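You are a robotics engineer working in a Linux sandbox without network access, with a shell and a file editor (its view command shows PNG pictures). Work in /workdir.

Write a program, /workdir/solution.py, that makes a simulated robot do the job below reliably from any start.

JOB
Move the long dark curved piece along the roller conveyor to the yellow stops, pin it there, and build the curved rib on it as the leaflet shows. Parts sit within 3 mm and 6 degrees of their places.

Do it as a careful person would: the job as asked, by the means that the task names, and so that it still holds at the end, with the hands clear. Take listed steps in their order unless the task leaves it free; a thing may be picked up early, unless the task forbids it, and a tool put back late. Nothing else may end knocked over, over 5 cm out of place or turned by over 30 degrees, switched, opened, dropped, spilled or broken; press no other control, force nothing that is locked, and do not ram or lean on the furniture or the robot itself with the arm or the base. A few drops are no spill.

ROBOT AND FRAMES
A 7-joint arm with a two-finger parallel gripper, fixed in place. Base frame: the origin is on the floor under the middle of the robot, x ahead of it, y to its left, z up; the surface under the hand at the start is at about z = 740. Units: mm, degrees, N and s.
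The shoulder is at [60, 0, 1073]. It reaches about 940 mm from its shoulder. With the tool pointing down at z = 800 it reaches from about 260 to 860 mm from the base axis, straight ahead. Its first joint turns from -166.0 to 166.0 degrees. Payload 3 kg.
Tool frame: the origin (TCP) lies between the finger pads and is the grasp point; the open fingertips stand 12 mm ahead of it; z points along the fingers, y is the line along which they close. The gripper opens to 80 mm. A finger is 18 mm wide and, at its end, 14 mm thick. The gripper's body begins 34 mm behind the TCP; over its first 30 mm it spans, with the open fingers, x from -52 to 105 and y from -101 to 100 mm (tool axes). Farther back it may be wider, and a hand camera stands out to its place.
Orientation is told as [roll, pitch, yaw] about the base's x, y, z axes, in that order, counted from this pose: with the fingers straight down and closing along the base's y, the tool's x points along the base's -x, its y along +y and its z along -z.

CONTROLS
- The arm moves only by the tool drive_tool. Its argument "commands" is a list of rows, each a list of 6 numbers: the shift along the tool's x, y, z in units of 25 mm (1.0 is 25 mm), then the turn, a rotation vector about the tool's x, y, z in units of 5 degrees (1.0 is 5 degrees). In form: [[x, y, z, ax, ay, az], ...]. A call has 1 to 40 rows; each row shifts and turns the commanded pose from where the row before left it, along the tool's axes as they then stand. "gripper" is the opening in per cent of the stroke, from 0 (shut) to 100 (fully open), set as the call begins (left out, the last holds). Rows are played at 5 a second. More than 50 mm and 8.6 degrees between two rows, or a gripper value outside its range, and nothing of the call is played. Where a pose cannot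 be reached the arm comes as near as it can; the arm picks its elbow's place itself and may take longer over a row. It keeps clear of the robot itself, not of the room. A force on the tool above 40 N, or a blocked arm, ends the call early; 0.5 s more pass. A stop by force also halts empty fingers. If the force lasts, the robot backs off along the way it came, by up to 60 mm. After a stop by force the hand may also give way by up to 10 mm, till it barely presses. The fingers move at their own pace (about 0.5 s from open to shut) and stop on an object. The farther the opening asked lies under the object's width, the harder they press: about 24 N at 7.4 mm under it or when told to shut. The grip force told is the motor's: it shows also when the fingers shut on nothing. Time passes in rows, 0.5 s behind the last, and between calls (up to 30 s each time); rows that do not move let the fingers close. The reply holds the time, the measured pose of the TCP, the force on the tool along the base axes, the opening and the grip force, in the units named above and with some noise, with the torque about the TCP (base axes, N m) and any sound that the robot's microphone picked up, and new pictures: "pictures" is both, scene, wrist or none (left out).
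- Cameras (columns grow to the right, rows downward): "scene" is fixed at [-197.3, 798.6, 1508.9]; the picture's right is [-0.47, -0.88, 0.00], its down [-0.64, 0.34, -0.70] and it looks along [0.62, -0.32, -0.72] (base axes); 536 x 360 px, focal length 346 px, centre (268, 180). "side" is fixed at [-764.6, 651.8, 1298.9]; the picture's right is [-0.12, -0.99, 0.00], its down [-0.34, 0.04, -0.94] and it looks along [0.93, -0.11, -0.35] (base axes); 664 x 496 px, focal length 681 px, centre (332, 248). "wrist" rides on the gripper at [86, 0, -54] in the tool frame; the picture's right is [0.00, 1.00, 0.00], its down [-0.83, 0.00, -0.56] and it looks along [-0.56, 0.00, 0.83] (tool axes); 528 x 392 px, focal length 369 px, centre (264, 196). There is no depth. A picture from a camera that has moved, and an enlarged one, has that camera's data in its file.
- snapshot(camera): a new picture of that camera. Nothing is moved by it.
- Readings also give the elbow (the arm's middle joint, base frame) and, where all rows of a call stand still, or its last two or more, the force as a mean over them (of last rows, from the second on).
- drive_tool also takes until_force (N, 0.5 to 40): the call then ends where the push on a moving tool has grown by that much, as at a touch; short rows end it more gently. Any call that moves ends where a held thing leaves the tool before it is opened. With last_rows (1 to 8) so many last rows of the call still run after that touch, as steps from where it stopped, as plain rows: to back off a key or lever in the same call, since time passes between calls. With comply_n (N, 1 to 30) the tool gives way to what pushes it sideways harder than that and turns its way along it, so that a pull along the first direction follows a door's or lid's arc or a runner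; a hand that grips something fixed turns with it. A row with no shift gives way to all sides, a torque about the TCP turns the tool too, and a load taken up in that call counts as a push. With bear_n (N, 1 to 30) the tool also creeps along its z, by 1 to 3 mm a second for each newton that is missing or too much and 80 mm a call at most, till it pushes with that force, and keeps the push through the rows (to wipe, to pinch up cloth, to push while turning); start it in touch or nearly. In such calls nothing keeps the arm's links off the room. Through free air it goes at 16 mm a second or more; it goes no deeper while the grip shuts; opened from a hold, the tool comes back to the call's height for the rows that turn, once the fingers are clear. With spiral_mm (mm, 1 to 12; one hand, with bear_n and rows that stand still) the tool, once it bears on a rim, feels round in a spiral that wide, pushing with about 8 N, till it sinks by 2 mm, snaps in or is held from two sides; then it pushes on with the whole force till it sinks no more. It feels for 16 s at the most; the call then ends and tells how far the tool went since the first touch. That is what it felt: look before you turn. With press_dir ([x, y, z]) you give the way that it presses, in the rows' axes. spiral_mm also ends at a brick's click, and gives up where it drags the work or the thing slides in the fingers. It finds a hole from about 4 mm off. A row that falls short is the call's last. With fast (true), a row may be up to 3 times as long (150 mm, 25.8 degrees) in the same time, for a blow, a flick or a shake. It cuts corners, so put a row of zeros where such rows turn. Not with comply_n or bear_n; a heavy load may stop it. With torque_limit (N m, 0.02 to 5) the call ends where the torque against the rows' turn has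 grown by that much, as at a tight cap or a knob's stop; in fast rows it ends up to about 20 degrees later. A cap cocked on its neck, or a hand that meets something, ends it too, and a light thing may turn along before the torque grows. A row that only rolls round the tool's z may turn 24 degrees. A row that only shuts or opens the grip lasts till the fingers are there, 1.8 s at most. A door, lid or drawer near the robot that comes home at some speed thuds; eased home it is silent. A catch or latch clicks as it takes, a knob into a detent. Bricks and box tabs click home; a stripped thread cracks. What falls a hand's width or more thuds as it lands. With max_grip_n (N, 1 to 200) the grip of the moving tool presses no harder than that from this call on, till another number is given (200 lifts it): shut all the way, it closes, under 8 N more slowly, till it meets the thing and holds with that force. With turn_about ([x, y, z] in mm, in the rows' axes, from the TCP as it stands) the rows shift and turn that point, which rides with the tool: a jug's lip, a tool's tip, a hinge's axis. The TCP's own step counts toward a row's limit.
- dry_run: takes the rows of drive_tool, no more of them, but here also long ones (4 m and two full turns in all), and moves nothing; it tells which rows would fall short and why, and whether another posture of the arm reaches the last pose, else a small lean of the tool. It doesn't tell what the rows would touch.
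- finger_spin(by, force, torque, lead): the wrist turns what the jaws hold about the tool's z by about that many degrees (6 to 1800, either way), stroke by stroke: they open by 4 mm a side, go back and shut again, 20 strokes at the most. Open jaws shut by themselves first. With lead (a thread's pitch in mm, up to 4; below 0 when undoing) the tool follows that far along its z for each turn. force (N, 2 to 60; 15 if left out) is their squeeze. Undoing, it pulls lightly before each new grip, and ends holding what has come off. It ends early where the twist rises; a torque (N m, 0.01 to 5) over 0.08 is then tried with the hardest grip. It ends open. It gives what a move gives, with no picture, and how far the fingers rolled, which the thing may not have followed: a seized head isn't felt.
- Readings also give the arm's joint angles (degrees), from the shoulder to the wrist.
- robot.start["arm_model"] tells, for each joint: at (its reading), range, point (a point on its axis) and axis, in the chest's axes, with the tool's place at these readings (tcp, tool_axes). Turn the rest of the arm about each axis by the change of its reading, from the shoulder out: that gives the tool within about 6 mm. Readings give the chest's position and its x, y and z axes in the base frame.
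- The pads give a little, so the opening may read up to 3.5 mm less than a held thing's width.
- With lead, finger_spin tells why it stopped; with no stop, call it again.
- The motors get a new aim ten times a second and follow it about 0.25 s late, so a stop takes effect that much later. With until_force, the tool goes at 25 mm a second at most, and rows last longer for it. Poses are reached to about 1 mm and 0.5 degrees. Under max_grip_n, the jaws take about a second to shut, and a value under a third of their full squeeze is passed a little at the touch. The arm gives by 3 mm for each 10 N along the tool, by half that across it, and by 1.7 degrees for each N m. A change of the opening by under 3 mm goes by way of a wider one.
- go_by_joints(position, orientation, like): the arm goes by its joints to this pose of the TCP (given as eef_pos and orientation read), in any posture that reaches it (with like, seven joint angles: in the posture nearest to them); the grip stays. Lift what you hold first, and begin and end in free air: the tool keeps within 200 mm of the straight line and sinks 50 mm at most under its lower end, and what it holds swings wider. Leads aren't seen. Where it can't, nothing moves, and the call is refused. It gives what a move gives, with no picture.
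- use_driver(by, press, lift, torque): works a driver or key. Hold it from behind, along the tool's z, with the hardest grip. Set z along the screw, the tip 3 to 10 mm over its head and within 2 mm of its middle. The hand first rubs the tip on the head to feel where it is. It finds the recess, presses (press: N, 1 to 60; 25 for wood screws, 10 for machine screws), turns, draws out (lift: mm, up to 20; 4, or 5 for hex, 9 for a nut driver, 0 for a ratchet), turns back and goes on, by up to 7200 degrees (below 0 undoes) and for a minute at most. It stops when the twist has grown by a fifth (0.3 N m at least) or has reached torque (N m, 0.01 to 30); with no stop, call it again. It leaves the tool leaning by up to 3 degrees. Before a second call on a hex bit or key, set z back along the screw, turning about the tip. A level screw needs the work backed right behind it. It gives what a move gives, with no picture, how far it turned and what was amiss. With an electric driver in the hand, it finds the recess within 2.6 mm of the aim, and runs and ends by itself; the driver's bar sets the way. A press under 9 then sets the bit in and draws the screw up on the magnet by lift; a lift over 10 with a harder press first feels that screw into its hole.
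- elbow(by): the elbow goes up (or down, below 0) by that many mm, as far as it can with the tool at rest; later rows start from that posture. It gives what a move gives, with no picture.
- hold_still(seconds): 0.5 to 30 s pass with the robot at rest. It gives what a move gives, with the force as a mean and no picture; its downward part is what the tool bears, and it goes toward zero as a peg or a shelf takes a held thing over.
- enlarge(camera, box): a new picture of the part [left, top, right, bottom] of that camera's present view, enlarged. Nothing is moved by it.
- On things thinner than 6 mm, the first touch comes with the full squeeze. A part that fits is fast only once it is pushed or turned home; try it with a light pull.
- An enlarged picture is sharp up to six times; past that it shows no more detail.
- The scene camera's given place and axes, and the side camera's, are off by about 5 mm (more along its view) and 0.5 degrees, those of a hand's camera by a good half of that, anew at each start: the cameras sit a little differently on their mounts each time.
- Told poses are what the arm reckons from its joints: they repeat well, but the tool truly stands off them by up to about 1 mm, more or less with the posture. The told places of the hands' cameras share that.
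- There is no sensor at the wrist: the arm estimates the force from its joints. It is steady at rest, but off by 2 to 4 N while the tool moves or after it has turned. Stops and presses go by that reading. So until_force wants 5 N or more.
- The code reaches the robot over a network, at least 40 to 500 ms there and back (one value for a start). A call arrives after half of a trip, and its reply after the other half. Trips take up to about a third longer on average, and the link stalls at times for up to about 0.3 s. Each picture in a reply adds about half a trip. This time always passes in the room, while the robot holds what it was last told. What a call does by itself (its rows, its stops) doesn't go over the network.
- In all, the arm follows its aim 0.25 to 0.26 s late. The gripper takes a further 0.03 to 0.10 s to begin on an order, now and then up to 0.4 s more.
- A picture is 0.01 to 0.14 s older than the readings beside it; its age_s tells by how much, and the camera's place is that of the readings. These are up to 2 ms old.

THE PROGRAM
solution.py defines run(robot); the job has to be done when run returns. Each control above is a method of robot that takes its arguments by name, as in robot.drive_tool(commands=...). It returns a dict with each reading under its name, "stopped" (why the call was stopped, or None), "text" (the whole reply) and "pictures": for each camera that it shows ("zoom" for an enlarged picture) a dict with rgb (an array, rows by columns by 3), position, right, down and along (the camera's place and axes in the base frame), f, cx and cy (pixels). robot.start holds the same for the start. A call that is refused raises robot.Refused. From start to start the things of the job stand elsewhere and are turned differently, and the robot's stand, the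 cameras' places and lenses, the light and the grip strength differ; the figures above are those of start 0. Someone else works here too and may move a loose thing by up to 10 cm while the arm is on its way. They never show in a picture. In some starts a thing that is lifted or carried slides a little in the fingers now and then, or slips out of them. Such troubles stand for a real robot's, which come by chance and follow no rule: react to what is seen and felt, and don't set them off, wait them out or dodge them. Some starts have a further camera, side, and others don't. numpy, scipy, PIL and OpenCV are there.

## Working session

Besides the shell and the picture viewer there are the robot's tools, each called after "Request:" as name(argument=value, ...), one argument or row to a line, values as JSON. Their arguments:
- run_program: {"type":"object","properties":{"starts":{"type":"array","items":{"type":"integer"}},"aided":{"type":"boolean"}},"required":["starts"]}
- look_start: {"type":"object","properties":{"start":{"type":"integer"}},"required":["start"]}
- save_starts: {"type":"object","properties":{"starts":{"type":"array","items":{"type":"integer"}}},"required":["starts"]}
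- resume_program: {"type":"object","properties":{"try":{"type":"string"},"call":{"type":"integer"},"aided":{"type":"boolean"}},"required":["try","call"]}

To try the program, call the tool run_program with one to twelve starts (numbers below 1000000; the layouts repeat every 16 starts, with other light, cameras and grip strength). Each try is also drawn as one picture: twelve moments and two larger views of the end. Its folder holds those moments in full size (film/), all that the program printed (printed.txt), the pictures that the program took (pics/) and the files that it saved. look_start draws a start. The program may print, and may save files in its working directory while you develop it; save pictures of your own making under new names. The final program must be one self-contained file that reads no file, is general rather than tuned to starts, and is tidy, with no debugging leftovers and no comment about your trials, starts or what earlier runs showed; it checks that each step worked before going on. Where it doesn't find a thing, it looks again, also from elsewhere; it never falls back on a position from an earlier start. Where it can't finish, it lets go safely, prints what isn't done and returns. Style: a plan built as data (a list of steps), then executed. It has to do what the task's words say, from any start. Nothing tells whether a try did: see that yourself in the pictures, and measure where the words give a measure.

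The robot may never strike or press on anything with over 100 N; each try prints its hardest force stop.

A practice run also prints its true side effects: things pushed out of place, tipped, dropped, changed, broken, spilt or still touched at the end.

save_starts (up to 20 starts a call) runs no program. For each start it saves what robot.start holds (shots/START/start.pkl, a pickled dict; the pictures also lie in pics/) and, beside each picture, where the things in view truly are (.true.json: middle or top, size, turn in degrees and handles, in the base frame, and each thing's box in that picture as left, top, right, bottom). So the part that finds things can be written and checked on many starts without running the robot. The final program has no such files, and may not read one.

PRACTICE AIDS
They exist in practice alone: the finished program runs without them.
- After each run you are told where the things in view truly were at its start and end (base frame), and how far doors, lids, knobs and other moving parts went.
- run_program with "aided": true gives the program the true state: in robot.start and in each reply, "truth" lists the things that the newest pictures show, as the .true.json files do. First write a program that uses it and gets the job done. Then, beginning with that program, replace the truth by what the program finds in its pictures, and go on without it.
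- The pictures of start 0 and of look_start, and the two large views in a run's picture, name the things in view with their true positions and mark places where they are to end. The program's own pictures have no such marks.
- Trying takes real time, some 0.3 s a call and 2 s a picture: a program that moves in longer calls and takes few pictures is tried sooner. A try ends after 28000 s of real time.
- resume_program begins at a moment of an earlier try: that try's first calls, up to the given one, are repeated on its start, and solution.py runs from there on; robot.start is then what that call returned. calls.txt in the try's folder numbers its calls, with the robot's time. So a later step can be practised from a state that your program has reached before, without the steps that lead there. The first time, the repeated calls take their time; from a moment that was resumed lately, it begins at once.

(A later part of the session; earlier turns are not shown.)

Request:
run_program(
  starts=[58,59,60,61,62,63,64,65],
)

```text
start 58: the program ran to its end; ended at 600 s after 290 calls; force stops 0; side effects: none; picture: runs/042_start58/film.png
truly, at the start (base frame, mm): long dark curved piece middle [363.0, 766.0, 792.0], turned -45.0 degrees; short curved strip middle [206.0, 706.0, 756.0], turned -54.0 degrees; web plate middle [369.0, 537.0, 771.0], turned 45.0 degrees; web plate middle [401.0, 504.0, 771.0], turned 45.0 degrees; web plate middle [434.0, 472.0, 771.0], turned 45.0 degrees; web plate middle [466.0, 439.0, 771.0], turned 45.0 degrees; fixing lug middle [526.0, 379.0, 764.0], turned 45.0 degrees; lifting eye middle [559.0, 346.0, 773.0], turned 45.0 degrees; fixing lug middle [591.0, 314.0, 764.0], turned 45.0 degrees; locating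 pin middle [515.0, 297.0, 764.0], turned -111.0 degrees; locating pin middle [696.0, 155.0, 764.0], turned -85.0 degrees; conveyor roller middle [463.0, 682.0, 776.0], turned to 0.0 degrees (shut 0.0, open 360.0); conveyor roller middle [492.0, 654.0, 776.0], turned to 0.0 degrees (shut 0.0, open 360.0); conveyor roller middle [435.0, 711.0, 776.0], turned to -0.0 degrees (shut 0.0, open 360.0); conveyor roller middle [520.0, 626.0, 776.0], turned to 0.0 degrees (shut 0.0, open 360.0); conveyor roller middle [407.0, 739.0, 776.0], turned to -0.0 degrees (shut 0.0, open 360.0)
truly, at the end (base frame, mm): long dark curved piece middle [676.0, 471.0, 792.0], turned -45.0 degrees; short curved strip middle [682.0, 477.0, 840.0], turned -45.0 degrees; web plate middle [747.0, 408.0, 816.0], turned 33.0 degrees; web plate middle [709.0, 459.0, 816.0], turned 41.0 degrees; web plate middle [664.0, 504.0, 816.0], turned 49.0 degrees; web plate middle [613.0, 542.0, 816.0], turned 57.0 degrees; fixing lug middle [640.0, 524.0, 857.0], turned 143.0 degrees; lifting eye middle [688.0, 483.0, 866.0], turned 135.0 degrees; fixing lug middle [730.0, 434.0, 857.0], turned 127.0 degrees; locating pin middle [560.0, 571.0, 800.0], turned -96.0 degrees; locating pin middle [776.0, 355.0, 800.0], turned -77.0 degrees; conveyor roller middle [520.0, 626.0, 776.0], turned to 1513.0 degrees (shut 0.0, open 360.0); conveyor roller middle [492.0, 654.0, 776.0], turned to 791.3 degrees (shut 0.0, open 360.0); curved rib leaflet middle [780.0, 754.0, 873.0], turned -45.0 degrees; conveyor roller middle [463.0, 682.0, 776.0], turned to 756.2 degrees (shut 0.0, open 360.0)
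truly, parts that move: conveyor roller turns from 0 (shut) to 360 (open) degrees: 0 at the start, 0 to 756.2 on the way, 756.2 at the end; conveyor roller turns from 0 (shut) to 360 (open) degrees: 0 at the start, 0 to 791.3 on the way, 791.3 at the end; conveyor roller turns from 0 (shut) to 360 (open) degrees: -0 at the start, -0.1 to 783.6 on the way, 783.6 at the end; conveyor roller turns from 0 (shut) to 360 (open) degrees: 0 at the start, 0 to 1513 on the way, 1513 at the end; conveyor roller turns from 0 (shut) to 360 (open) degrees: -0 at the start, -0.2 to 764.5 on the way, 764.5 at the end; conveyor roller turns from 0 (shut) to 360 (open) degrees: 0 at the start, 0 to 0 on the way, 0 at the end; conveyor roller turns from 0 (shut) to 360 (open) degrees: -0 at the start, -0 to 290.8 on the way, 290.8 at the end; conveyor roller turns from 0 (shut) to 360 (open) degrees: -0 at the start, -0 to 449 on the way, 449 at the end
The rib is built.

start 59: the program ran to its end; ended at 530 s after 275 calls; force stops 0; side effects: none; picture: runs/042_start59/film.png
truly, at the start (base frame, mm): long dark curved piece middle [292.0, 695.0, 792.0], turned -45.0 degrees; short curved strip middle [140.0, 552.0, 751.0], turned -57.0 degrees; web plate middle [298.0, 466.0, 771.0], turned 45.0 degrees; web plate middle [330.0, 433.0, 771.0], turned 45.0 degrees; web plate middle [363.0, 401.0, 771.0], turned 45.0 degrees; web plate middle [395.0, 368.0, 771.0], turned 45.0 degrees; fixing lug middle [455.0, 308.0, 764.0], turned 45.0 degrees; lifting eye middle [488.0, 276.0, 773.0], turned 45.0 degrees; fixing lug middle [520.0, 243.0, 764.0], turned 45.0 degrees; locating pin middle [400.0, 297.0, 764.0], turned -136.0 degrees; locating pin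 middle [589.0, 241.0, 764.0], turned 177.0 degrees; conveyor roller middle [449.0, 555.0, 776.0], turned to 0.0 degrees (shut 0.0, open 360.0); conveyor roller middle [421.0, 583.0, 776.0], turned to 0.0 degrees (shut 0.0, open 360.0)
truly, at the end (base frame, mm): long dark curved piece middle [605.0, 399.0, 792.0], turned -45.0 degrees; short curved strip middle [612.0, 405.0, 840.0], turned -45.0 degrees; web plate middle [677.0, 335.0, 816.0], turned 33.0 degrees; web plate middle [638.0, 387.0, 816.0], turned 41.0 degrees; web plate middle [593.0, 432.0, 816.0], turned 49.0 degrees; web plate middle [542.0, 470.0, 816.0], turned 57.0 degrees; fixing lug middle [569.0, 452.0, 857.0], turned 143.0 degrees; lifting eye middle [617.0, 410.0, 866.0], turned 136.0 degrees; fixing lug middle [659.0, 361.0, 857.0], turned 126.0 degrees; locating pin middle [705.0, 283.0, 800.0], turned -152.0 degrees; locating pin middle [489.0, 500.0, 800.0], turned -157.0 degrees; conveyor roller middle [449.0, 555.0, 776.0], turned to 1457.9 degrees (shut 0.0, open 360.0); conveyor roller middle [421.0, 583.0, 776.0], turned to 737.6 degrees (shut 0.0, open 360.0); conveyor roller middle [393.0, 612.0, 776.0], turned to 700.7 degrees (shut 0.0, open 360.0)
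truly, parts that move: conveyor roller turns from 0 (shut) to 360 (open) degrees: 0 at the start, 0 to 1457.9 on the way, 1457.9 at the end; conveyor roller turns from 0 (shut) to 360 (open) degrees: 0 at the start, 0 to 737.6 on the way, 737.6 at the end; conveyor roller turns from 0 (shut) to 360 (open) degrees: 0 at the start, 0 to 700.7 on the way, 700.7 at the end; conveyor roller turns from 0 (shut) to 360 (open) degrees: 0 at the start, 0 to 0 on the way, 0 at the end; conveyor roller turns from 0 (shut) to 360 (open) degrees: -0 at the start, -0.2 to 762.5 on the way, 762.5 at the end; conveyor roller turns from 0 (shut) to 360 (open) degrees: -0 at the start, -1.1 to 785.8 on the way, 785.8 at the end; conveyor roller turns from 0 (shut) to 360 (open) degrees: -0 at the start, -0 to -0 on the way, -0 at the end; conveyor roller turns from 0 (shut) to 360 (open) degrees: -0 at the start, -0 to -0 on the way, -0 at the end
The rib is built.

start 60: the program ran to its end; ended at 744 s after 370 calls; force stops 0; side effects: none; picture: runs/042_start60/film.png
truly, at the start (base frame, mm): long dark curved piece middle [363.0, 695.0, 792.0], turned -45.0 degrees; short curved strip middle [205.0, 580.0, 754.0], turned -46.0 degrees; web plate middle [369.0, 466.0, 771.0], turned 45.0 degrees; web plate middle [401.0, 433.0, 771.0], turned 45.0 degrees; web plate middle [434.0, 401.0, 771.0], turned 45.0 degrees; web plate middle [466.0, 368.0, 771.0], turned 45.0 degrees; fixing lug middle [526.0, 308.0, 764.0], turned 45.0 degrees; lifting eye middle [559.0, 276.0, 773.0], turned 45.0 degrees; fixing lug middle [591.0, 243.0, 764.0], turned 45.0 degrees; locating pin middle [607.0, 162.0, 764.0], turned -100.0 degrees; locating pin middle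 [664.0, 255.0, 764.0], turned -141.0 degrees; conveyor roller middle [492.0, 583.0, 776.0], turned to 0.0 degrees (shut 0.0, open 360.0); conveyor roller middle [520.0, 555.0, 776.0], turned to 0.0 degrees (shut 0.0, open 360.0); conveyor roller middle [463.0, 612.0, 776.0], turned to 0.0 degrees (shut 0.0, open 360.0); conveyor roller middle [435.0, 640.0, 776.0], turned to -0.0 degrees (shut 0.0, open 360.0); conveyor roller middle [407.0, 668.0, 776.0], turned to -0.0 degrees (shut 0.0, open 360.0)
truly, at the end (base frame, mm): long dark curved piece middle [676.0, 399.0, 792.0], turned -45.0 degrees; short curved strip middle [683.0, 406.0, 840.0], turned -45.0 degrees; web plate middle [748.0, 336.0, 816.0], turned 33.0 degrees; web plate middle [709.0, 387.0, 816.0], turned 41.0 degrees; web plate middle [664.0, 432.0, 816.0], turned 49.0 degrees; web plate middle [613.0, 471.0, 816.0], turned 57.0 degrees; fixing lug middle [640.0, 453.0, 857.0], turned 143.0 degrees; lifting eye middle [688.0, 411.0, 866.0], turned 135.0 degrees; fixing lug middle [730.0, 362.0, 857.0], turned 126.0 degrees; locating pin middle [560.0, 500.0, 800.0], turned -93.0 degrees; locating pin middle [776.0, 284.0, 800.0], turned -147.0 degrees; conveyor roller middle [520.0, 555.0, 776.0], turned to 1512.5 degrees (shut 0.0, open 360.0); conveyor roller middle [492.0, 583.0, 776.0], turned to 882.9 degrees (shut 0.0, open 360.0); curved rib leaflet middle [772.0, 673.0, 873.0], turned -44.0 degrees; conveyor roller middle [463.0, 612.0, 776.0], turned to 839.6 degrees (shut 0.0, open 360.0)
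truly, parts that move: conveyor roller turns from 0 (shut) to 360 (open) degrees: 0 at the start, 0 to 882.9 on the way, 882.9 at the end; conveyor roller turns from 0 (shut) to 360 (open) degrees: 0 at the start, 0 to 1512.5 on the way, 1512.5 at the end; conveyor roller turns from 0 (shut) to 360 (open) degrees: 0 at the start, 0 to 839.6 on the way, 839.6 at the end; conveyor roller turns from 0 (shut) to 360 (open) degrees: -0 at the start, -0 to 845 on the way, 845 at the end; conveyor roller turns from 0 (shut) to 360 (open) degrees: -0 at the start, -0 to 852.5 on the way, 852.5 at the end; conveyor roller turns from 0 (shut) to 360 (open) degrees: 0 at the start, 0 to 1512.5 on the way, 1512.5 at the end; conveyor roller turns from 0 (shut) to 360 (open) degrees: -0 at the start, -0 to 293.8 on the way, 293.8 at the end; conveyor roller turns from 0 (shut) to 360 (open) degrees: -0 at the start, -0 to 125.6 on the way, 125.6 at the end
pin 2: the part has slipped out of the hand
The rib is built.

start 61: the program ran to its end; ended at 753 s after 447 calls; force stops 0; side effects: none; picture: runs/042_start61/film.png
truly, at the start (base frame, mm): long dark curved piece middle [398.0, 660.0, 792.0], turned -45.0 degrees; short curved strip middle [247.0, 609.0, 756.0], turned -55.0 degrees; web plate middle [404.0, 431.0, 771.0], turned 45.0 degrees; web plate middle [436.0, 398.0, 771.0], turned 45.0 degrees; web plate middle [469.0, 365.0, 771.0], turned 45.0 degrees; web plate middle [501.0, 333.0, 771.0], turned 45.0 degrees; fixing lug middle [562.0, 273.0, 764.0], turned 45.0 degrees; lifting eye middle [594.0, 240.0, 773.0], turned 45.0 degrees; fixing lug middle [627.0, 208.0, 764.0], turned 45.0 degrees; locating pin middle [758.0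, 146.0, 749.0], turned -45.0 degrees; locating pin middle [490.0, 264.0, 764.0], turned 161.0 degrees; conveyor roller middle [442.0, 633.0, 776.0], turned to -0.0 degrees (shut 0.0, open 360.0); conveyor roller middle [470.0, 604.0, 776.0], turned to -0.0 degrees (shut 0.0, open 360.0); conveyor roller middle [414.0, 661.0, 776.0], turned to -0.0 degrees (shut 0.0, open 360.0); conveyor roller middle [499.0, 576.0, 776.0], turned to 0.0 degrees (shut 0.0, open 360.0); conveyor roller middle [386.0, 689.0, 776.0], turned to -0.4 degrees (shut 0.0, open 360.0)
truly, at the end (base frame, mm): long dark curved piece middle [711.0, 365.0, 792.0], turned -45.0 degrees; short curved strip middle [718.0, 371.0, 840.0], turned -45.0 degrees; web plate middle [783.0, 302.0, 816.0], turned 33.0 degrees; web plate middle [744.0, 353.0, 816.0], turned 41.0 degrees; web plate middle [699.0, 398.0, 816.0], turned 49.0 degrees; web plate middle [648.0, 436.0, 816.0], turned -123.0 degrees; fixing lug middle [765.0, 328.0, 857.0], turned 127.0 degrees; lifting eye middle [723.0, 376.0, 866.0], turned 135.0 degrees; fixing lug middle [675.0, 418.0, 857.0], turned 143.0 degrees; locating pin middle [595.0, 465.0, 800.0], turned -51.0 degrees; locating pin middle [811.0, 249.0, 800.0], turned 147.0 degrees; conveyor roller middle [555.0, 520.0, 776.0], turned to 1170.3 degrees (shut 0.0, open 360.0); conveyor roller middle [527.0, 548.0, 776.0], turned to 1060.7 degrees (shut 0.0, open 360.0); curved rib leaflet middle [796.0, 661.0, 873.0], turned -49.0 degrees; conveyor roller middle [499.0, 576.0, 776.0], turned to 1123.2 degrees (shut 0.0, open 360.0)
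truly, parts that move: conveyor roller turns from 0 (shut) to 360 (open) degrees: -0 at the start, -0.6 to 963.9 on the way, 963.9 at the end; conveyor roller turns from 0 (shut) to 360 (open) degrees: -0 at the start, -0.4 to 1112.8 on the way, 1112.8 at the end; conveyor roller turns from 0 (shut) to 360 (open) degrees: -0 at the start, -1 to 802 on the way, 802 at the end; conveyor roller turns from 0 (shut) to 360 (open) degrees: 0 at the start, -0.3 to 1123.2 on the way, 1123.2 at the end; conveyor roller turns from 0 (shut) to 360 (open) degrees: -0.4 at the start, -0.4 to 614.1 on the way, 614.1 at the end; conveyor roller turns from 0 (shut) to 360 (open) degrees: 0 at the start, 0 to 1170.3 on the way, 1170.3 at the end; conveyor roller turns from 0 (shut) to 360 (open) degrees: 0 at the start, -0.4 to 1060.7 on the way, 1060.7 at the end; conveyor roller turns from 0 (shut) to 360 (open) degrees: 0 at the start, 0 to 1170.3 on the way, 1170.3 at the end
pin 2: the locating pin is not where it should be
The rib is built.

start 62: the program ran to its end; ended at 572 s after 284 calls; force stops 0; side effects: none; picture: runs/042_start62/film.png
truly, at the start (base frame, mm): long dark curved piece middle [327.0, 660.0, 792.0], turned -45.0 degrees; short curved strip middle [176.0, 560.0, 756.0], turned -41.0 degrees; web plate middle [333.0, 431.0, 771.0], turned 45.0 degrees; web plate middle [366.0, 398.0, 771.0], turned 45.0 degrees; web plate middle [398.0, 366.0, 771.0], turned 45.0 degrees; web plate middle [431.0, 333.0, 771.0], turned 45.0 degrees; fixing lug middle [491.0, 273.0, 764.0], turned 45.0 degrees; lifting eye middle [523.0, 240.0, 773.0], turned 45.0 degrees; fixing lug middle [556.0, 208.0, 764.0], turned 45.0 degrees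; locating pin middle [397.0, 281.0, 764.0], turned 131.0 degrees; locating pin middle [663.0, 74.0, 764.0], turned 132.0 degrees
truly, at the end (base frame, mm): long dark curved piece middle [640.0, 364.0, 792.0], turned -45.0 degrees; short curved strip middle [647.0, 371.0, 840.0], turned -45.0 degrees; web plate middle [712.0, 301.0, 816.0], turned 33.0 degrees; web plate middle [673.0, 352.0, 816.0], turned 41.0 degrees; web plate middle [628.0, 398.0, 816.0], turned 49.0 degrees; web plate middle [577.0, 436.0, 816.0], turned 57.0 degrees; fixing lug middle [604.0, 418.0, 857.0], turned 142.0 degrees; lifting eye middle [653.0, 376.0, 866.0], turned 134.0 degrees; fixing lug middle [694.0, 327.0, 857.0], turned 127.0 degrees; locating pin middle [740.0, 249.0, 800.0], turned 108.0 degrees; locating pin middle [524.0, 465.0, 800.0], turned 108.0 degrees; curved rib leaflet middle [719.0, 596.0, 873.0], turned -43.0 degrees; conveyor roller middle [484.0, 520.0, 776.0], turned to 1424.0 degrees (shut 0.0, open 360.0); conveyor roller middle [456.0, 548.0, 776.0], turned to 728.4 degrees (shut 0.0, open 360.0); conveyor roller middle [428.0, 576.0, 776.0], turned to 740.0 degrees (shut 0.0, open 360.0)
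truly, parts that move: conveyor roller turns from 0 (shut) to 360 (open) degrees: 0 at the start, 0 to 1424 on the way, 1424 at the end; conveyor roller turns from 0 (shut) to 360 (open) degrees: 0 at the start, 0 to 728.4 on the way, 728.4 at the end; conveyor roller turns from 0 (shut) to 360 (open) degrees: 0 at the start, 0 to 740 on the way, 740 at the end; conveyor roller turns from 0 (shut) to 360 (open) degrees: 0 at the start, 0 to 0 on the way, 0 at the end; conveyor roller turns from 0 (shut) to 360 (open) degrees: -0 at the start, -0 to 773.9 on the way, 773.9 at the end; conveyor roller turns from 0 (shut) to 360 (open) degrees: -0 at the start, -0 to 274.3 on the way, 274.3 at the end; conveyor roller turns from 0 (shut) to 360 (open) degrees: -0 at the start, -0 to -0 on the way, -0 at the end; conveyor roller turns from 0 (shut) to 360 (open) degrees: -0 at the start, -0 to 444.1 on the way, 444.1 at the end
The rib is built.

start 63: the program ran to its end; ended at 521 s after 271 calls; force stops 0; side effects: none; picture: runs/042_start63/film.png
truly, at the start (base frame, mm): long dark curved piece middle [292.0, 695.0, 792.0], turned -45.0 degrees; short curved strip middle [115.0, 567.0, 744.0], turned -38.0 degrees; web plate middle [298.0, 466.0, 771.0], turned 45.0 degrees; web plate middle [330.0, 433.0, 771.0], turned 45.0 degrees; web plate middle [363.0, 401.0, 771.0], turned 45.0 degrees; web plate middle [395.0, 368.0, 771.0], turned 45.0 degrees; fixing lug middle [455.0, 308.0, 764.0], turned 45.0 degrees; lifting eye middle [488.0, 276.0, 773.0], turned 45.0 degrees; fixing lug middle [520.0, 243.0, 764.0], turned 45.0 degrees; locating pin middle [654.0, 44.0, 764.0], turned -142.0 degrees; locating pin middle [564.0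, 275.0, 764.0], turned 101.0 degrees; conveyor roller middle [449.0, 555.0, 776.0], turned to 0.0 degrees (shut 0.0, open 360.0); conveyor roller middle [421.0, 583.0, 776.0], turned to 0.0 degrees (shut 0.0, open 360.0); conveyor roller middle [392.0, 612.0, 776.0], turned to 0.0 degrees (shut 0.0, open 360.0); conveyor roller middle [364.0, 640.0, 776.0], turned to -0.0 degrees (shut 0.0, open 360.0); conveyor roller middle [336.0, 668.0, 776.0], turned to -0.0 degrees (shut 0.0, open 360.0)
truly, at the end (base frame, mm): long dark curved piece middle [605.0, 400.0, 792.0], turned -45.0 degrees; short curved strip middle [612.0, 406.0, 840.0], turned -45.0 degrees; web plate middle [677.0, 336.0, 816.0], turned 33.0 degrees; web plate middle [638.0, 388.0, 816.0], turned 41.0 degrees; web plate middle [593.0, 433.0, 816.0], turned 49.0 degrees; web plate middle [542.0, 472.0, 816.0], turned 57.0 degrees; fixing lug middle [569.0, 453.0, 857.0], turned 143.0 degrees; lifting eye middle [617.0, 411.0, 866.0], turned 135.0 degrees; fixing lug middle [659.0, 363.0, 857.0], turned 127.0 degrees; locating pin middle [489.0, 500.0, 800.0], turned -97.0 degrees; locating pin middle [705.0, 284.0, 800.0], turned 99.0 degrees; conveyor roller middle [449.0, 555.0, 776.0], turned to 1469.8 degrees (shut 0.0, open 360.0); conveyor roller middle [421.0, 583.0, 776.0], turned to 795.4 degrees (shut 0.0, open 360.0); curved rib leaflet middle [663.0, 694.0, 873.0], turned -46.0 degrees; conveyor roller middle [392.0, 612.0, 776.0], turned to 776.3 degrees (shut 0.0, open 360.0)
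truly, parts that move: conveyor roller turns from 0 (shut) to 360 (open) degrees: 0 at the start, 0 to 1469.8 on the way, 1469.8 at the end; conveyor roller turns from 0 (shut) to 360 (open) degrees: 0 at the start, -0.2 to 795.4 on the way, 795.4 at the end; conveyor roller turns from 0 (shut) to 360 (open) degrees: 0 at the start, 0 to 776.3 on the way, 776.3 at the end; conveyor roller turns from 0 (shut) to 360 (open) degrees: -0 at the start, -0.3 to 787.6 on the way, 787.6 at the end; conveyor roller turns from 0 (shut) to 360 (open) degrees: -0 at the start, -0.6 to 774.5 on the way, 774.5 at the end; conveyor roller turns from 0 (shut) to 360 (open) degrees: 0 at the start, 0 to 0 on the way, 0 at the end; conveyor roller turns from 0 (shut) to 360 (open) degrees: -0 at the start, -0 to 287.4 on the way, 287.4 at the end; conveyor roller turns from 0 (shut) to 360 (open) degrees: -0 at the start, -0 to -0 on the way, -0 at the end
The rib is built.

start 64: the program ran to its end; ended at 1345 s after 539 calls; force stops 0; side effects: none; picture: runs/042_start64/film.png
truly, at the start (base frame, mm): long dark curved piece middle [327.0, 730.0, 792.0], turned -45.0 degrees; short curved strip middle [153.0, 597.0, 744.0], turned -50.0 degrees; web plate middle [333.0, 501.0, 771.0], turned 45.0 degrees; web plate middle [366.0, 469.0, 771.0], turned 45.0 degrees; web plate middle [398.0, 436.0, 771.0], turned 45.0 degrees; web plate middle [431.0, 404.0, 771.0], turned 45.0 degrees; fixing lug middle [491.0, 344.0, 764.0], turned 45.0 degrees; lifting eye middle [523.0, 311.0, 773.0], turned 45.0 degrees; fixing lug middle [556.0, 278.0, 764.0], turned 45.0 degrees; locating pin middle [623.0, 265.0, 764.0], turned -60.0 degrees; locating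 pin middle [556.0, 178.0, 764.0], turned -176.0 degrees
truly, at the end (base frame, mm): long dark curved piece middle [639.0, 434.0, 792.0], turned -45.0 degrees; short curved strip middle [608.0, 404.0, 812.0], turned -47.0 degrees; web plate middle [711.0, 371.0, 816.0], turned 33.0 degrees; web plate middle [673.0, 422.0, 816.0], turned -140.0 degrees; web plate middle [628.0, 467.0, 816.0], turned 49.0 degrees; web plate middle [576.0, 506.0, 816.0], turned 57.0 degrees; fixing lug middle [491.0, 344.0, 764.0], turned 45.0 degrees; lifting eye middle [523.0, 311.0, 773.0], turned 45.0 degrees; fixing lug middle [556.0, 278.0, 764.0], turned 45.0 degrees; locating pin middle [740.0, 319.0, 800.0], turned -96.0 degrees; locating pin middle [524.0, 535.0, 800.0], turned -147.0 degrees; conveyor roller middle [484.0, 590.0, 776.0], turned to 1263.2 degrees (shut 0.0, open 360.0); conveyor roller middle [456.0, 619.0, 776.0], turned to 426.7 degrees (shut 0.0, open 360.0); conveyor roller middle [428.0, 647.0, 776.0], turned to 527.8 degrees (shut 0.0, open 360.0); curved rib leaflet middle [760.0, 703.0, 873.0], turned -49.0 degrees; conveyor roller middle [400.0, 675.0, 776.0], turned to 599.2 degrees (shut 0.0, open 360.0)
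truly, parts that move: conveyor roller turns from 0 (shut) to 360 (open) degrees: 0 at the start, 0 to 1263.2 on the way, 1263.2 at the end; conveyor roller turns from 0 (shut) to 360 (open) degrees: 0 at the start, 0 to 426.7 on the way, 426.7 at the end; conveyor roller turns from 0 (shut) to 360 (open) degrees: 0 at the start, 0 to 527.8 on the way, 527.8 at the end; conveyor roller turns from 0 (shut) to 360 (open) degrees: 0 at the start, 0 to 1263.2 on the way, 1263.2 at the end; conveyor roller turns from 0 (shut) to 360 (open) degrees: -0 at the start, -0 to 599.2 on the way, 599.2 at the end; conveyor roller turns from 0 (shut) to 360 (open) degrees: -0 at the start, -0.8 to 568.8 on the way, 568.8 at the end; conveyor roller turns from 0 (shut) to 360 (open) degrees: -0 at the start, -0 to 1.8 on the way, 1.8 at the end; conveyor roller turns from 0 (shut) to 360 (open) degrees: -0 at the start, -0 to 24.4 on the way, 24.4 at the end
web 2: the part has slipped out of the hand
short strip: the part has slipped out of the hand
short strip: the part has slipped out of the hand
short strip: a short curved strip is nowhere to be seen
short strip: a short curved strip is nowhere to be seen
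short strip: a short curved strip is nowhere to be seen
short strip: a short curved strip is nowhere to be seen
short strip: a short curved strip is nowhere to be seen
short strip: a short curved strip is nowhere to be seen
Not done: short strip, lug 1, lug 2, lifting eye, check the rib

start 65: the program ran to its end; ended at 826 s after 523 calls; force stops 0; side effects: none; picture: runs/042_start65/film.png
truly, at the start (base frame, mm): long dark curved piece middle [398.0, 589.0, 792.0], turned -45.0 degrees; short curved strip middle [224.0, 459.0, 744.0], turned -50.0 degrees; web plate middle [404.0, 360.0, 771.0], turned 45.0 degrees; web plate middle [436.0, 327.0, 771.0], turned 45.0 degrees; web plate middle [469.0, 295.0, 771.0], turned 45.0 degrees; web plate middle [501.0, 262.0, 771.0], turned 45.0 degrees; fixing lug middle [561.0, 202.0, 764.0], turned 45.0 degrees; lifting eye middle [594.0, 170.0, 773.0], turned 45.0 degrees; fixing lug middle [626.0, 137.0, 764.0], turned 45.0 degrees; locating pin middle [617.0, 268.0, 768.0], turned -90.0 degrees; locating pin middle [675.0, 82.0, 767.0], turned 14.0 degrees; conveyor roller middle [527.0, 477.0, 776.0], turned to 0.0 degrees (shut 0.0, open 360.0); conveyor roller middle [499.0, 506.0, 776.0], turned to 0.0 degrees (shut 0.0, open 360.0); conveyor roller middle [555.0, 449.0, 776.0], turned to 0.0 degrees (shut 0.0, open 360.0); conveyor roller middle [470.0, 534.0, 776.0], turned to -0.0 degrees (shut 0.0, open 360.0); conveyor roller middle [442.0, 562.0, 776.0], turned to -0.0 degrees (shut 0.0, open 360.0)
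truly, at the end (base frame, mm): long dark curved piece middle [711.0, 293.0, 792.0], turned -45.0 degrees; short curved strip middle [718.0, 300.0, 840.0], turned 135.0 degrees; web plate middle [783.0, 230.0, 816.0], turned 33.0 degrees; web plate middle [745.0, 281.0, 816.0], turned 41.0 degrees; web plate middle [700.0, 327.0, 816.0], turned -131.0 degrees; web plate middle [648.0, 365.0, 816.0], turned -123.0 degrees; fixing lug middle [766.0, 256.0, 857.0], turned 127.0 degrees; lifting eye middle [724.0, 305.0, 866.0], turned -45.0 degrees; fixing lug middle [675.0, 347.0, 857.0], turned -37.0 degrees; locating pin middle [811.0, 178.0, 800.0], turned -95.0 degrees; locating pin middle [595.0, 394.0, 800.0], turned -41.0 degrees; conveyor roller middle [555.0, 449.0, 776.0], turned to 1477.3 degrees (shut 0.0, open 360.0); conveyor roller middle [527.0, 477.0, 776.0], turned to 697.6 degrees (shut 0.0, open 360.0); conveyor roller middle [499.0, 506.0, 776.0], turned to 732.8 degrees (shut 0.0, open 360.0); curved rib leaflet middle [796.0, 599.0, 873.0], turned -46.0 degrees
truly, parts that move: conveyor roller turns from 0 (shut) to 360 (open) degrees: 0 at the start, -0.6 to 697.6 on the way, 697.6 at the end; conveyor roller turns from 0 (shut) to 360 (open) degrees: 0 at the start, -0.3 to 732.8 on the way, 732.8 at the end; conveyor roller turns from 0 (shut) to 360 (open) degrees: 0 at the start, 0 to 1477.3 on the way, 1477.3 at the end; conveyor roller turns from 0 (shut) to 360 (open) degrees: -0 at the start, -0.4 to 782.9 on the way, 782.9 at the end; conveyor roller turns from 0 (shut) to 360 (open) degrees: -0 at the start, -0.8 to 795.2 on the way, 795.2 at the end; conveyor roller turns from 0 (shut) to 360 (open) degrees: 0 at the start, 0 to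 1477.3 on the way, 1477.3 at the end; conveyor roller turns from 0 (shut) to 360 (open) degrees: -0 at the start, -0 to 119.5 on the way, 119.5 at the end; conveyor roller turns from 0 (shut) to 360 (open) degrees: -0 at the start, -0 to 288.4 on the way, 288.4 at the end
pin 2: the part has slipped out of the hand
short strip: the part has slipped out of the hand
The rib is built.
```

```bash
cd /workdir; md5sum solution.py; ls runs/042_start64 runs/042_start64/film; cat runs/042_start64/printed.txt; tail -60 runs/042_start64/calls.txt; ls runs/042_start64/pics | tail -40
```

```text
55cb19ae94eb1a2c20990d6f7b46bfd5  solution.py
runs/042_start64:
calls.txt
film
film.png
pics
printed.txt
solution.py

runs/042_start64/film:
00_0s.png
01_39s.png
02_88s.png
03_152s.png
04_216s.png
05_302s.png
06_427s.png
07_606s.png
08_792s.png
09_976s.png
10_1163s.png
11_1345s.png
web 2: the part has slipped out of the hand
short strip: the part has slipped out of the hand
short strip: the part has slipped out of the hand
short strip: a short curved strip is nowhere to be seen
short strip: a short curved strip is nowhere to be seen
short strip: a short curved strip is nowhere to be seen
short strip: a short curved strip is nowhere to be seen
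short strip: a short curved strip is nowhere to be seen
short strip: a short curved strip is nowhere to be seen
Not done: short strip, lug 1, lug 2, lifting eye, check the rib
480 1185.0 s elbow
481 1186.0 s drive_tool
482 1190.5 s dry_run
483 1193.8 s drive_tool
484 1194.9 s drive_tool
485 1195.8 s dry_run
486 1198.6 s drive_tool
487 1199.7 s drive_tool
488 1200.2 s dry_run
489 1204.7 s drive_tool
490 1205.8 s drive_tool
491 1214.7 s drive_tool
492 1215.7 s drive_tool
493 1217.8 s drive_tool
494 1218.8 s drive_tool
495 1221.4 s drive_tool
496 1222.5 s drive_tool
497 1225.0 s drive_tool
498 1226.0 s drive_tool
499 1228.6 s drive_tool
500 1229.7 s drive_tool
501 1232.5 s drive_tool
502 1233.6 s drive_tool
503 1260.5 s dry_run
504 1262.4 s drive_tool
505 1263.5 s drive_tool
506 1267.5 s dry_run
507 1270.9 s drive_tool
508 1272.0 s drive_tool
509 1276.2 s dry_run
510 1281.5 s drive_tool
511 1283.5 s elbow
512 1284.5 s drive_tool
513 1288.7 s dry_run
514 1292.0 s drive_tool
515 1293.0 s drive_tool
516 1294.0 s dry_run
517 1296.8 s drive_tool
518 1297.9 s drive_tool
519 1298.4 s dry_run
520 1302.9 s drive_tool
521 1304.0 s drive_tool
522 1309.5 s dry_run
523 1312.3 s drive_tool
524 1313.4 s drive_tool
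525 1314.4 s dry_run
526 1317.2 s drive_tool
527 1318.3 s drive_tool
528 1318.8 s dry_run
529 1323.3 s drive_tool
530 1324.4 s drive_tool
531 1329.8 s dry_run
532 1332.9 s drive_tool
533 1334.0 s drive_tool
534 1334.9 s dry_run
535 1337.8 s drive_tool
536 1338.8 s drive_tool
537 1339.4 s dry_run
538 1343.8 s drive_tool
539 1344.9 s drive_tool
543_wrist.json
543_wrist.png
546_wrist.json
546_wrist.png
548_wrist.json
548_wrist.png
550_wrist.json
550_wrist.png
552_wrist.json
552_wrist.png
555_wrist.json
555_wrist.png
557_wrist.json
557_wrist.png
559_wrist.json
559_wrist.png
562_wrist.json
562_wrist.png
565_wrist.json
565_wrist.png
569_wrist.json
569_wrist.png
573_wrist.json
573_wrist.png
576_wrist.json
576_wrist.png
579_wrist.json
579_wrist.png
582_wrist.json
582_wrist.png
585_wrist.json
585_wrist.png
588_wrist.json
588_wrist.png
591_wrist.json
591_wrist.png
594_wrist.json
594_wrist.png
597_wrist.json
597_wrist.png
```

View /workdir/runs/042_start64/film.png

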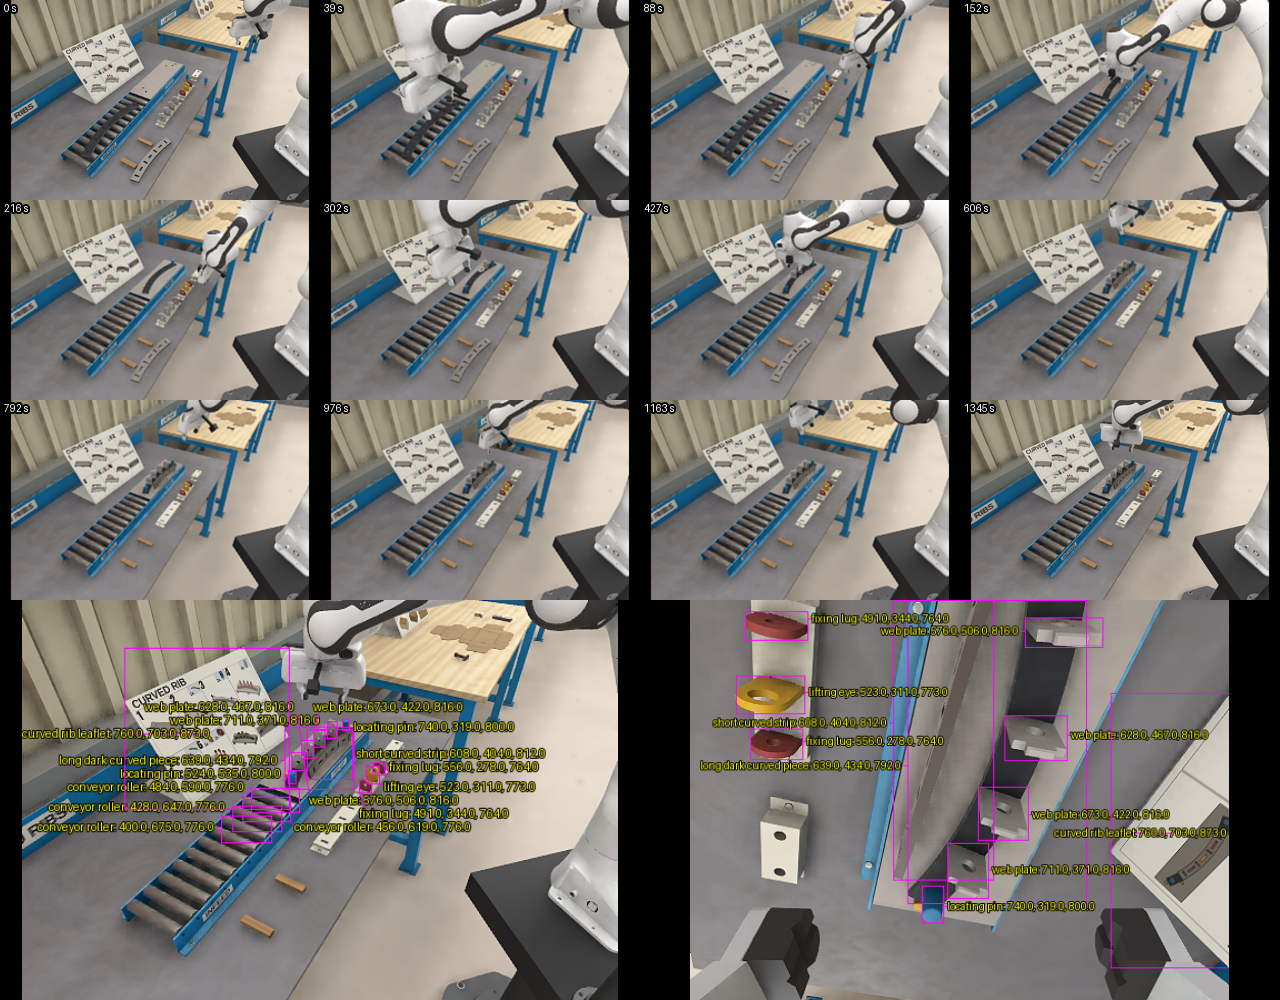

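```bash
cd /workdir; cat dev/p2_drawing.py
```

```text
# ---------------------------------------------------------------- the hand

DOWN = turn(y=180)
CAMERA_IN_TOOL = shift(86.1, 0, -54.2) @ turn(y=-34.23) @ turn(z=90)
SHOULDER = np.array([60.0, 0.0, 1073.0])
FINGER = [Prism([[0, -7], [8, -8], [12, -22], [12, -36], [25, -36], [25, -22], [14, -9], [14, 11.5], [0, 11.5]],
                -9, 9, edges="", frame=turn(z=90) @ turn(x=90))]
HAND_BODY = [Box(-20, 20, -102, 102, -110, -34), Box(-55, -32, -14, 14, -88, -44), Box(74, 110, -15, 15, -90, -49),
             Box(30, 74, -6, 6, -110, -72), Box(-50, 50, -50, 50, -260, -110)]
FINGER_SKIN, BODY_SKIN = skin(FINGER, 4.0), skin(HAND_BODY, 8.0)
PAD_HALF_WIDTH, PAD_END, FINGER_END = 9.0, 11.5, 14.0


def finger_poses(width):
    return [turn(z=angle) @ shift(y=width / 2) for angle in (0, 180)]


def hand_points(*widths):
    """Points all over the hand, with the fingers at each of these openings."""
    return np.vstack([BODY_SKIN] + [apply(pose, FINGER_SKIN) for width in widths for pose in finger_poses(width)])


# ---------------------------------------------------------------- the station and its parts
# The station's frame lies on the fit-up plate, midway between its pin holes; x runs with the conveyor.
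# A part's frame has z upward as the part is fitted, from the face that it then rests on.

RADIUS = 450.0
THICK = 8.0
TABLE, TABLE_EDGE = -48.0, -279.0
TABLE_HEIGHT = 740.0
WEB_ARCS, LUG_ARCS, PIN_ARCS = (-96, -32, 32, 96), (-64, 0, 64), (-156, 156)


def on_arc(length, z=0.0):
    """The pose on the rib's middle line, so far along it from its centre."""
    return shift(y=-RADIUS) @ turn(z=-np.degrees(length / RADIUS)) @ shift(y=RADIUS, z=z)


def band(half_length, holes):
    """A curved flat piece with slots for the webs and these further holes."""
    half = np.degrees(half_length / RADIUS)
    outline = np.vstack([arc(RADIUS + 17, 90 - half, 90 + half, y=-RADIUS, count=61),
                         arc(RADIUS - 17, 90 + half, 90 - half, y=-RADIUS, count=61)])
    slots = [rectangle(6.5, 18.5, on_arc(length)) for length in WEB_ARCS]
    return [Prism(outline, 0, THICK, slots + holes, spacing=1.8)]


def upright_plate(top, hole):
    """A plate with a tab under it, from its outline above the shoulders."""
    tab = [[-17, 0], [-9, 0], [-9, -6.5], [9, -6.5], [9, 0], [17, 0]]
    return [Prism(np.vstack([tab, top]), -3, 3, [hole], frame=turn(x=90))]


LONG_SHAPE = band(175, [circle(5.2, *on_arc(length)[:2, 3]) for length in PIN_ARCS])
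STRIP_SHAPE = band(116, [rectangle(18.5, 6.5, on_arc(length)) for length in LUG_ARCS])
WEB_SHAPE = upright_plate([[17, 40], [9, 40], [9, 46.5], [-9, 46.5], [-9, 40], [-17, 40]], circle(7, 0, 20))
LUG_SHAPE = upright_plate(arc(17, 0, 180, y=16), circle(5.5, 0, 16))
EYE_SHAPE = upright_plate(arc(17, 0, 180, y=34), circle(10, 0, 34))
PIN_SHAPE = [Prism(circle(9.45), 0, 27.3), Prism(circle(4.9), -14, 0, edges="s"),
             Prism(circle(2.5), -20, -14, edges="")]

STOPS = [(-130.0, 32.3), (130.0, 32.3), (176.9, -9.5)]
LONG_SEAT = shift(y=-on_arc(PIN_ARCS[0])[1, 3])
FIT_UP_PLATE = [Prism(rectangle(390, 130.4, shift(y=10.7)), -8, 0, [circle(5.15, x) for x in (-152.9, 152.9)], "t", 6.0)
                ] + [Prism(circle(5.7, x, y), 0, 7.7) for x, y in STOPS]
BENCH = [Box(-800, 475, TABLE_EDGE, 440, -80, TABLE)]
CONVEYOR = [Box(-640, 209, -59, 80, TABLE, -4), Box(-635, 195, -55, 76, -24, 0), Box(-640, 209, -75, 97, TABLE, -45)]
WEB_RACK = [Box(-287, -103, -181, -138, TABLE, -37.5), Box(-299, -91, -181, -138, TABLE, -45)]
LUG_RACK = [Box(-59, 69, -181, -138, TABLE, -37.5), Box(-71, 81, -181, -138, TABLE, -45)]
PIN_RACK = [Box(137, 213, -173, -137, TABLE, -24), Box(123, 227, -173, -137, TABLE, -45)]
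STRIP_RESTS = [Box(-533, -517, -190, -120, TABLE, -36), Box(-413, -397, -190, -120, TABLE, -36)]
FURNITURE = (BENCH + CONVEYOR + WEB_RACK + LUG_RACK + PIN_RACK + STRIP_RESTS
             + [Box(x - 5, x + 5, y - 5, y + 5, 0, 7.7) for x, y in STOPS])
LEAFLET_STAND = [Box(-430, 140, y, 440, TABLE, TABLE + 1.8 * (y - 100)) for y in range(140, 280, 20)]


class Ground:
    """The heights of the furniture and of the given parts over the bench, each widened by a margin."""
    CORNER = np.array([-900, -400])
    SIZE = np.array([1500, 900])

    def __init__(self, station, parts, margin):
        self.back = inverse(station)
        heights = np.full(self.SIZE, -TABLE_HEIGHT, np.float32)
        for box in FURNITURE + LEAFLET_STAND:
            (x0, y0), (x1, y1) = self.cells(box.low), self.cells(box.high)
            heights[x0:x1, y0:y1] = np.maximum(heights[x0:x1, y0:y1], box.high[2])
        for part in parts:
            points = apply(self.back @ part.pose, part.kind.fine_skin)
            np.maximum.at(heights, self.cells(points), points[:, 2])
        self.heights = cv2.dilate(heights, np.ones((2 * margin + 1, 2 * margin + 1), np.uint8))

    def cells(self, points):
        return tuple(np.clip(points[..., k] - self.CORNER[k], 0, self.SIZE[k] - 1).astype(int) for k in (0, 1))

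    def grid(self, height):
        """A grid of points at that height over all that stands on the bench."""
        points = np.dstack(np.meshgrid(np.arange(-760, 460, 4.0), np.arange(-276, 140, 4.0), 0))
        points[..., 2] = self.heights[self.cells(points)] + height
        return apply(inverse(self.back), points)

    def gap(self, poses, points):
        """For each pose, how far the points that ride with it could go down before they meet something."""
        placed = apply_each(self.back @ np.asarray(poses), points)
        return (placed[..., 2] - self.heights[self.cells(placed)]).min(-1)


LANDMARKS = [("yellow", (x, y, 5.0)) for x, y in STOPS] + [
    ("yellow", (4.7, -159.5, -11.0)), ("red", (-41.3, -159.5, -20.0)), ("red", (50.7, -159.5, -20.0))]


@dataclass
class Rest:
    """A way for a part to rest on a level surface: its pose there and its outline as seen from above."""
    pose: np.ndarray
    outline: tuple
    turns: float = 360.0


def resting(shape, pose, turns=360.0):
    """The rest in this pose, which looks the same again after `turns` degrees about the upright."""
    edges = np.vstack([solid.edges for solid in shape])
    rises = (edges[:, 6:12].reshape(-1, 2, 3) @ pose[2, :3]).T
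    flat = np.abs(edges[:, 3:6] @ pose[2, :3]) < 0.5
    rim = np.where(edges[:, 12] > 0, (rises[0] > 0) ^ (rises[1] > 0), (rises.max(0) > 0.05) & (rises.min(0) < 0.5))
    edges = edges[flat & rim]
    return Rest(pose, (apply(pose, edges[:, :3]), edges[:, 3:6] @ pose[:3, :3].T), turns)


@dataclass
class Grip:
    """A way to hold a part: the tool's pose in the part's frame, the width held and how much it is disliked.

    The hand comes down open by `play` more than the width. With `feel` it goes on till it touches.
    """
    tool: np.ndarray
    width: float
    cost: float
    feel: bool = False
    play: float = 14.0


def grips(places, spins, leans, width):
    """All grips at these (pose, cost) places, turned about the upright and leaning about the closing line."""
    return [Grip(place @ turn(z=spin) @ turn(y=lean) @ DOWN, width, cost + abs(lean) / 10)
            for (place, cost), spin, lean in itertools.product(places, spins, leans)]


def low_grips(rest, heights, width):
    """Grips on an upright part that lies on its side: the hand leans toward its top, a pad's corner all but down."""
    result = []
    for height, lean, side in itertools.product(heights, (50, 44, 38, 30), (-1, 1)):
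        x, y, _ = apply(rest.pose, [0, 0, height])
        tool = (shift(x, y, 1.5) @ turn(z=heading(rest.pose[:3, 2])) @ turn(y=lean) @ turn(z=90 + 90 * side) @ DOWN
                @ shift(-side * PAD_HALF_WIDTH, 0, -PAD_END))
        result.append(Grip(inverse(rest.pose) @ tool, width, 4 + (50 - lean) / 10 + abs(height - heights[0]) / 3, True))
    return result


TUMBLED, TILTED = (9, 9, 9, 100, 100, 100), (7, 7, 7, 20, 6, 3)


@dataclass(eq=False)
class Kind:
    """A kind of part.

    core: points well inside it.
    tab: how deep it goes into its seat.
    alike: turns that leave it looking the same.
    rests: how it can lie; the first is how it is laid down, its top toward -y.
    racks: the slots that hold it.
    areas: where loose ones are first looked for.
    levels: the heights of what it may lie on.
    sight: from how far it is looked at.
    scatter: how far it may be shifted and turned from where it seems to be.
    pitch: the length after which its slots repeat.
    """
    name: str
    shape: list
    colour: str
    core: np.ndarray
    tab: float
    grips: list
    alike: list
    rests: list
    racks: tuple = ()
    areas: tuple = ()
    levels: tuple = (TABLE + 2, 2.0, 55.0)
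    sight: float = 200.0
    scatter: tuple = TUMBLED
    pitch: float = 0.0

    def skin(self):
        return skin(self.shape, 4.0)

    def fine_skin(self):
        return skin(self.shape, 1.0)

    def centre(self):
        return self.skin.mean(0)

    def all_grips(self):
        return [replace(grip, tool=spin @ grip.tool) for grip in self.grips for spin in self.alike]

    def distance(self, a, b):
        """How far a part of this kind has to move from one pose to look as it does in the other."""
        return min(np.linalg.norm(apply(a, self.core) - apply(b @ spin, self.core), axis=1).max()
                   for spin in self.alike)


def plate_core(xs, zs):
    return np.array(list(itertools.product(xs, [0], zs)), float)


def band_core(half_length):
    return np.array([apply(on_arc(length), [0, y, THICK / 2]) for length in range(-half_length, half_length + 1, 10)
                     for y in (-13, 13)])


def lying(shape, middle, half_thickness=3.0, turns=360.0):
    """The rest of an upright part on its side."""
    return resting(shape, shift(z=half_thickness) @ turn(x=90) @ shift(z=-middle), turns)


def in_rack(*places):
    return tuple(shift(x, -159.5, -37.3) @ turn(z=90) for x in places)


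LEANS = (0, -6, 6, -12, 12, -18, 18, -24, 24, -34, 34, -45, 45)
HALF_TURNS = [turn(z=0), turn(z=180)]
END_FOR_END = shift(z=40) @ turn(x=180)
LYING_PIN, LYING_WEB = lying(PIN_SHAPE, 12, 9.45), lying(WEB_SHAPE, 20, turns=180.0)
LYING_LUG, LYING_EYE = lying(LUG_SHAPE, 14), lying(EYE_SHAPE, 20)
PIN_CORE = np.array([[x, y, z] for x, y in circle(6)[::6] for z in (4, 13, 23)])

LONG = Kind("long curved piece", LONG_SHAPE, "", band_core(170), 0.0,
            grips([(on_arc(length, 14), abs(length) / 40) for length in range(-160, 161, 20)], (0, 180), (0,), 34.0),
            [np.eye(4)], [resting(LONG_SHAPE, np.eye(4))], areas=[(-420, 0, 0)], levels=(0.0, TABLE),
            sight=280, scatter=TILTED, pitch=64)
PIN = Kind("locating pin", PIN_SHAPE, "blue", PIN_CORE, 20.0,
           grips([(shift(z=14), 0), (shift(z=19), 1), (shift(z=25), 3), (shift(4, 0, 14), 2), (shift(-4, 0, 14), 2)],
                 (0,), (0, -10, 10, -20, 20, -32, 32), 19.0) + low_grips(LYING_PIN, (14, 18), 19.0),
           [turn(z=angle) for angle in range(0, 360, 15)],
           [LYING_PIN, resting(PIN_SHAPE, shift(z=20), 10.0), resting(PIN_SHAPE, shift(z=27.3) @ turn(x=180), 10.0)],
           areas=[(-30, -160, TABLE), (170, -160, TABLE)], levels=(TABLE + 2, 0.0))
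WEB = Kind("web plate", WEB_SHAPE, "", plate_core((-13, -10, 10, 13), (4, 12, 20, 28, 36)), 7.5,
           grips([(shift(z=24), 0), (shift(z=32), 2)], (90,), LEANS, 34.0)
           + grips([(shift(z=24), 3), (shift(z=35), 4)], (0,), LEANS, 6.0) + low_grips(LYING_WEB, (26, 33), 34.0),
           HALF_TURNS + [END_FOR_END @ spin for spin in HALF_TURNS], [LYING_WEB],
           racks=in_rack(-126.3, -172.3, -218.3, -264.3))
STRIP = Kind("short curved strip", STRIP_SHAPE, "", band_core(110), 7.5,
             grips([(on_arc(length, z), abs(length) / 5 + z / 3) for length in (0, -10, 10, -20, 20)
                    for z in (3, 8, 11, 13.3)], (0, 180), LEANS, 34.0),
             [np.eye(4)], [resting(STRIP_SHAPE, np.eye(4))], areas=[(-460, -160, TABLE)],
             levels=(TABLE + 6, 2.0, 54.0), sight=240, scatter=TILTED, pitch=64)
LUG = Kind("fixing lug", LUG_SHAPE, "red", plate_core((-12, -9, 9, 12), (4, 10, 16, 23)), 7.5,
           grips([(shift(z=16), 0), (shift(z=21), 1)], (0,), LEANS, 6.0)
           + grips([(shift(z=19), 3)], (90,), LEANS, 34.0) + low_grips(LYING_LUG, (14, 16), 34.0),
           HALF_TURNS, [LYING_LUG], racks=in_rack(-41.3, 50.7))
EYE = Kind("lifting eye", EYE_SHAPE, "yellow", plate_core((-13.5, 13.5), (4, 12, 20, 28, 36)), 7.5,
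           grips([(shift(z=24), 0), (shift(z=30), 1)], (0,), LEANS, 6.0)
           + grips([(shift(z=24), 3)], (90,), LEANS, 34.0) + low_grips(LYING_EYE, (20, 27), 34.0),
           HALF_TURNS, [LYING_EYE], racks=in_rack(4.7))
KINDS = (LONG, PIN, WEB, STRIP, LUG, EYE)
```

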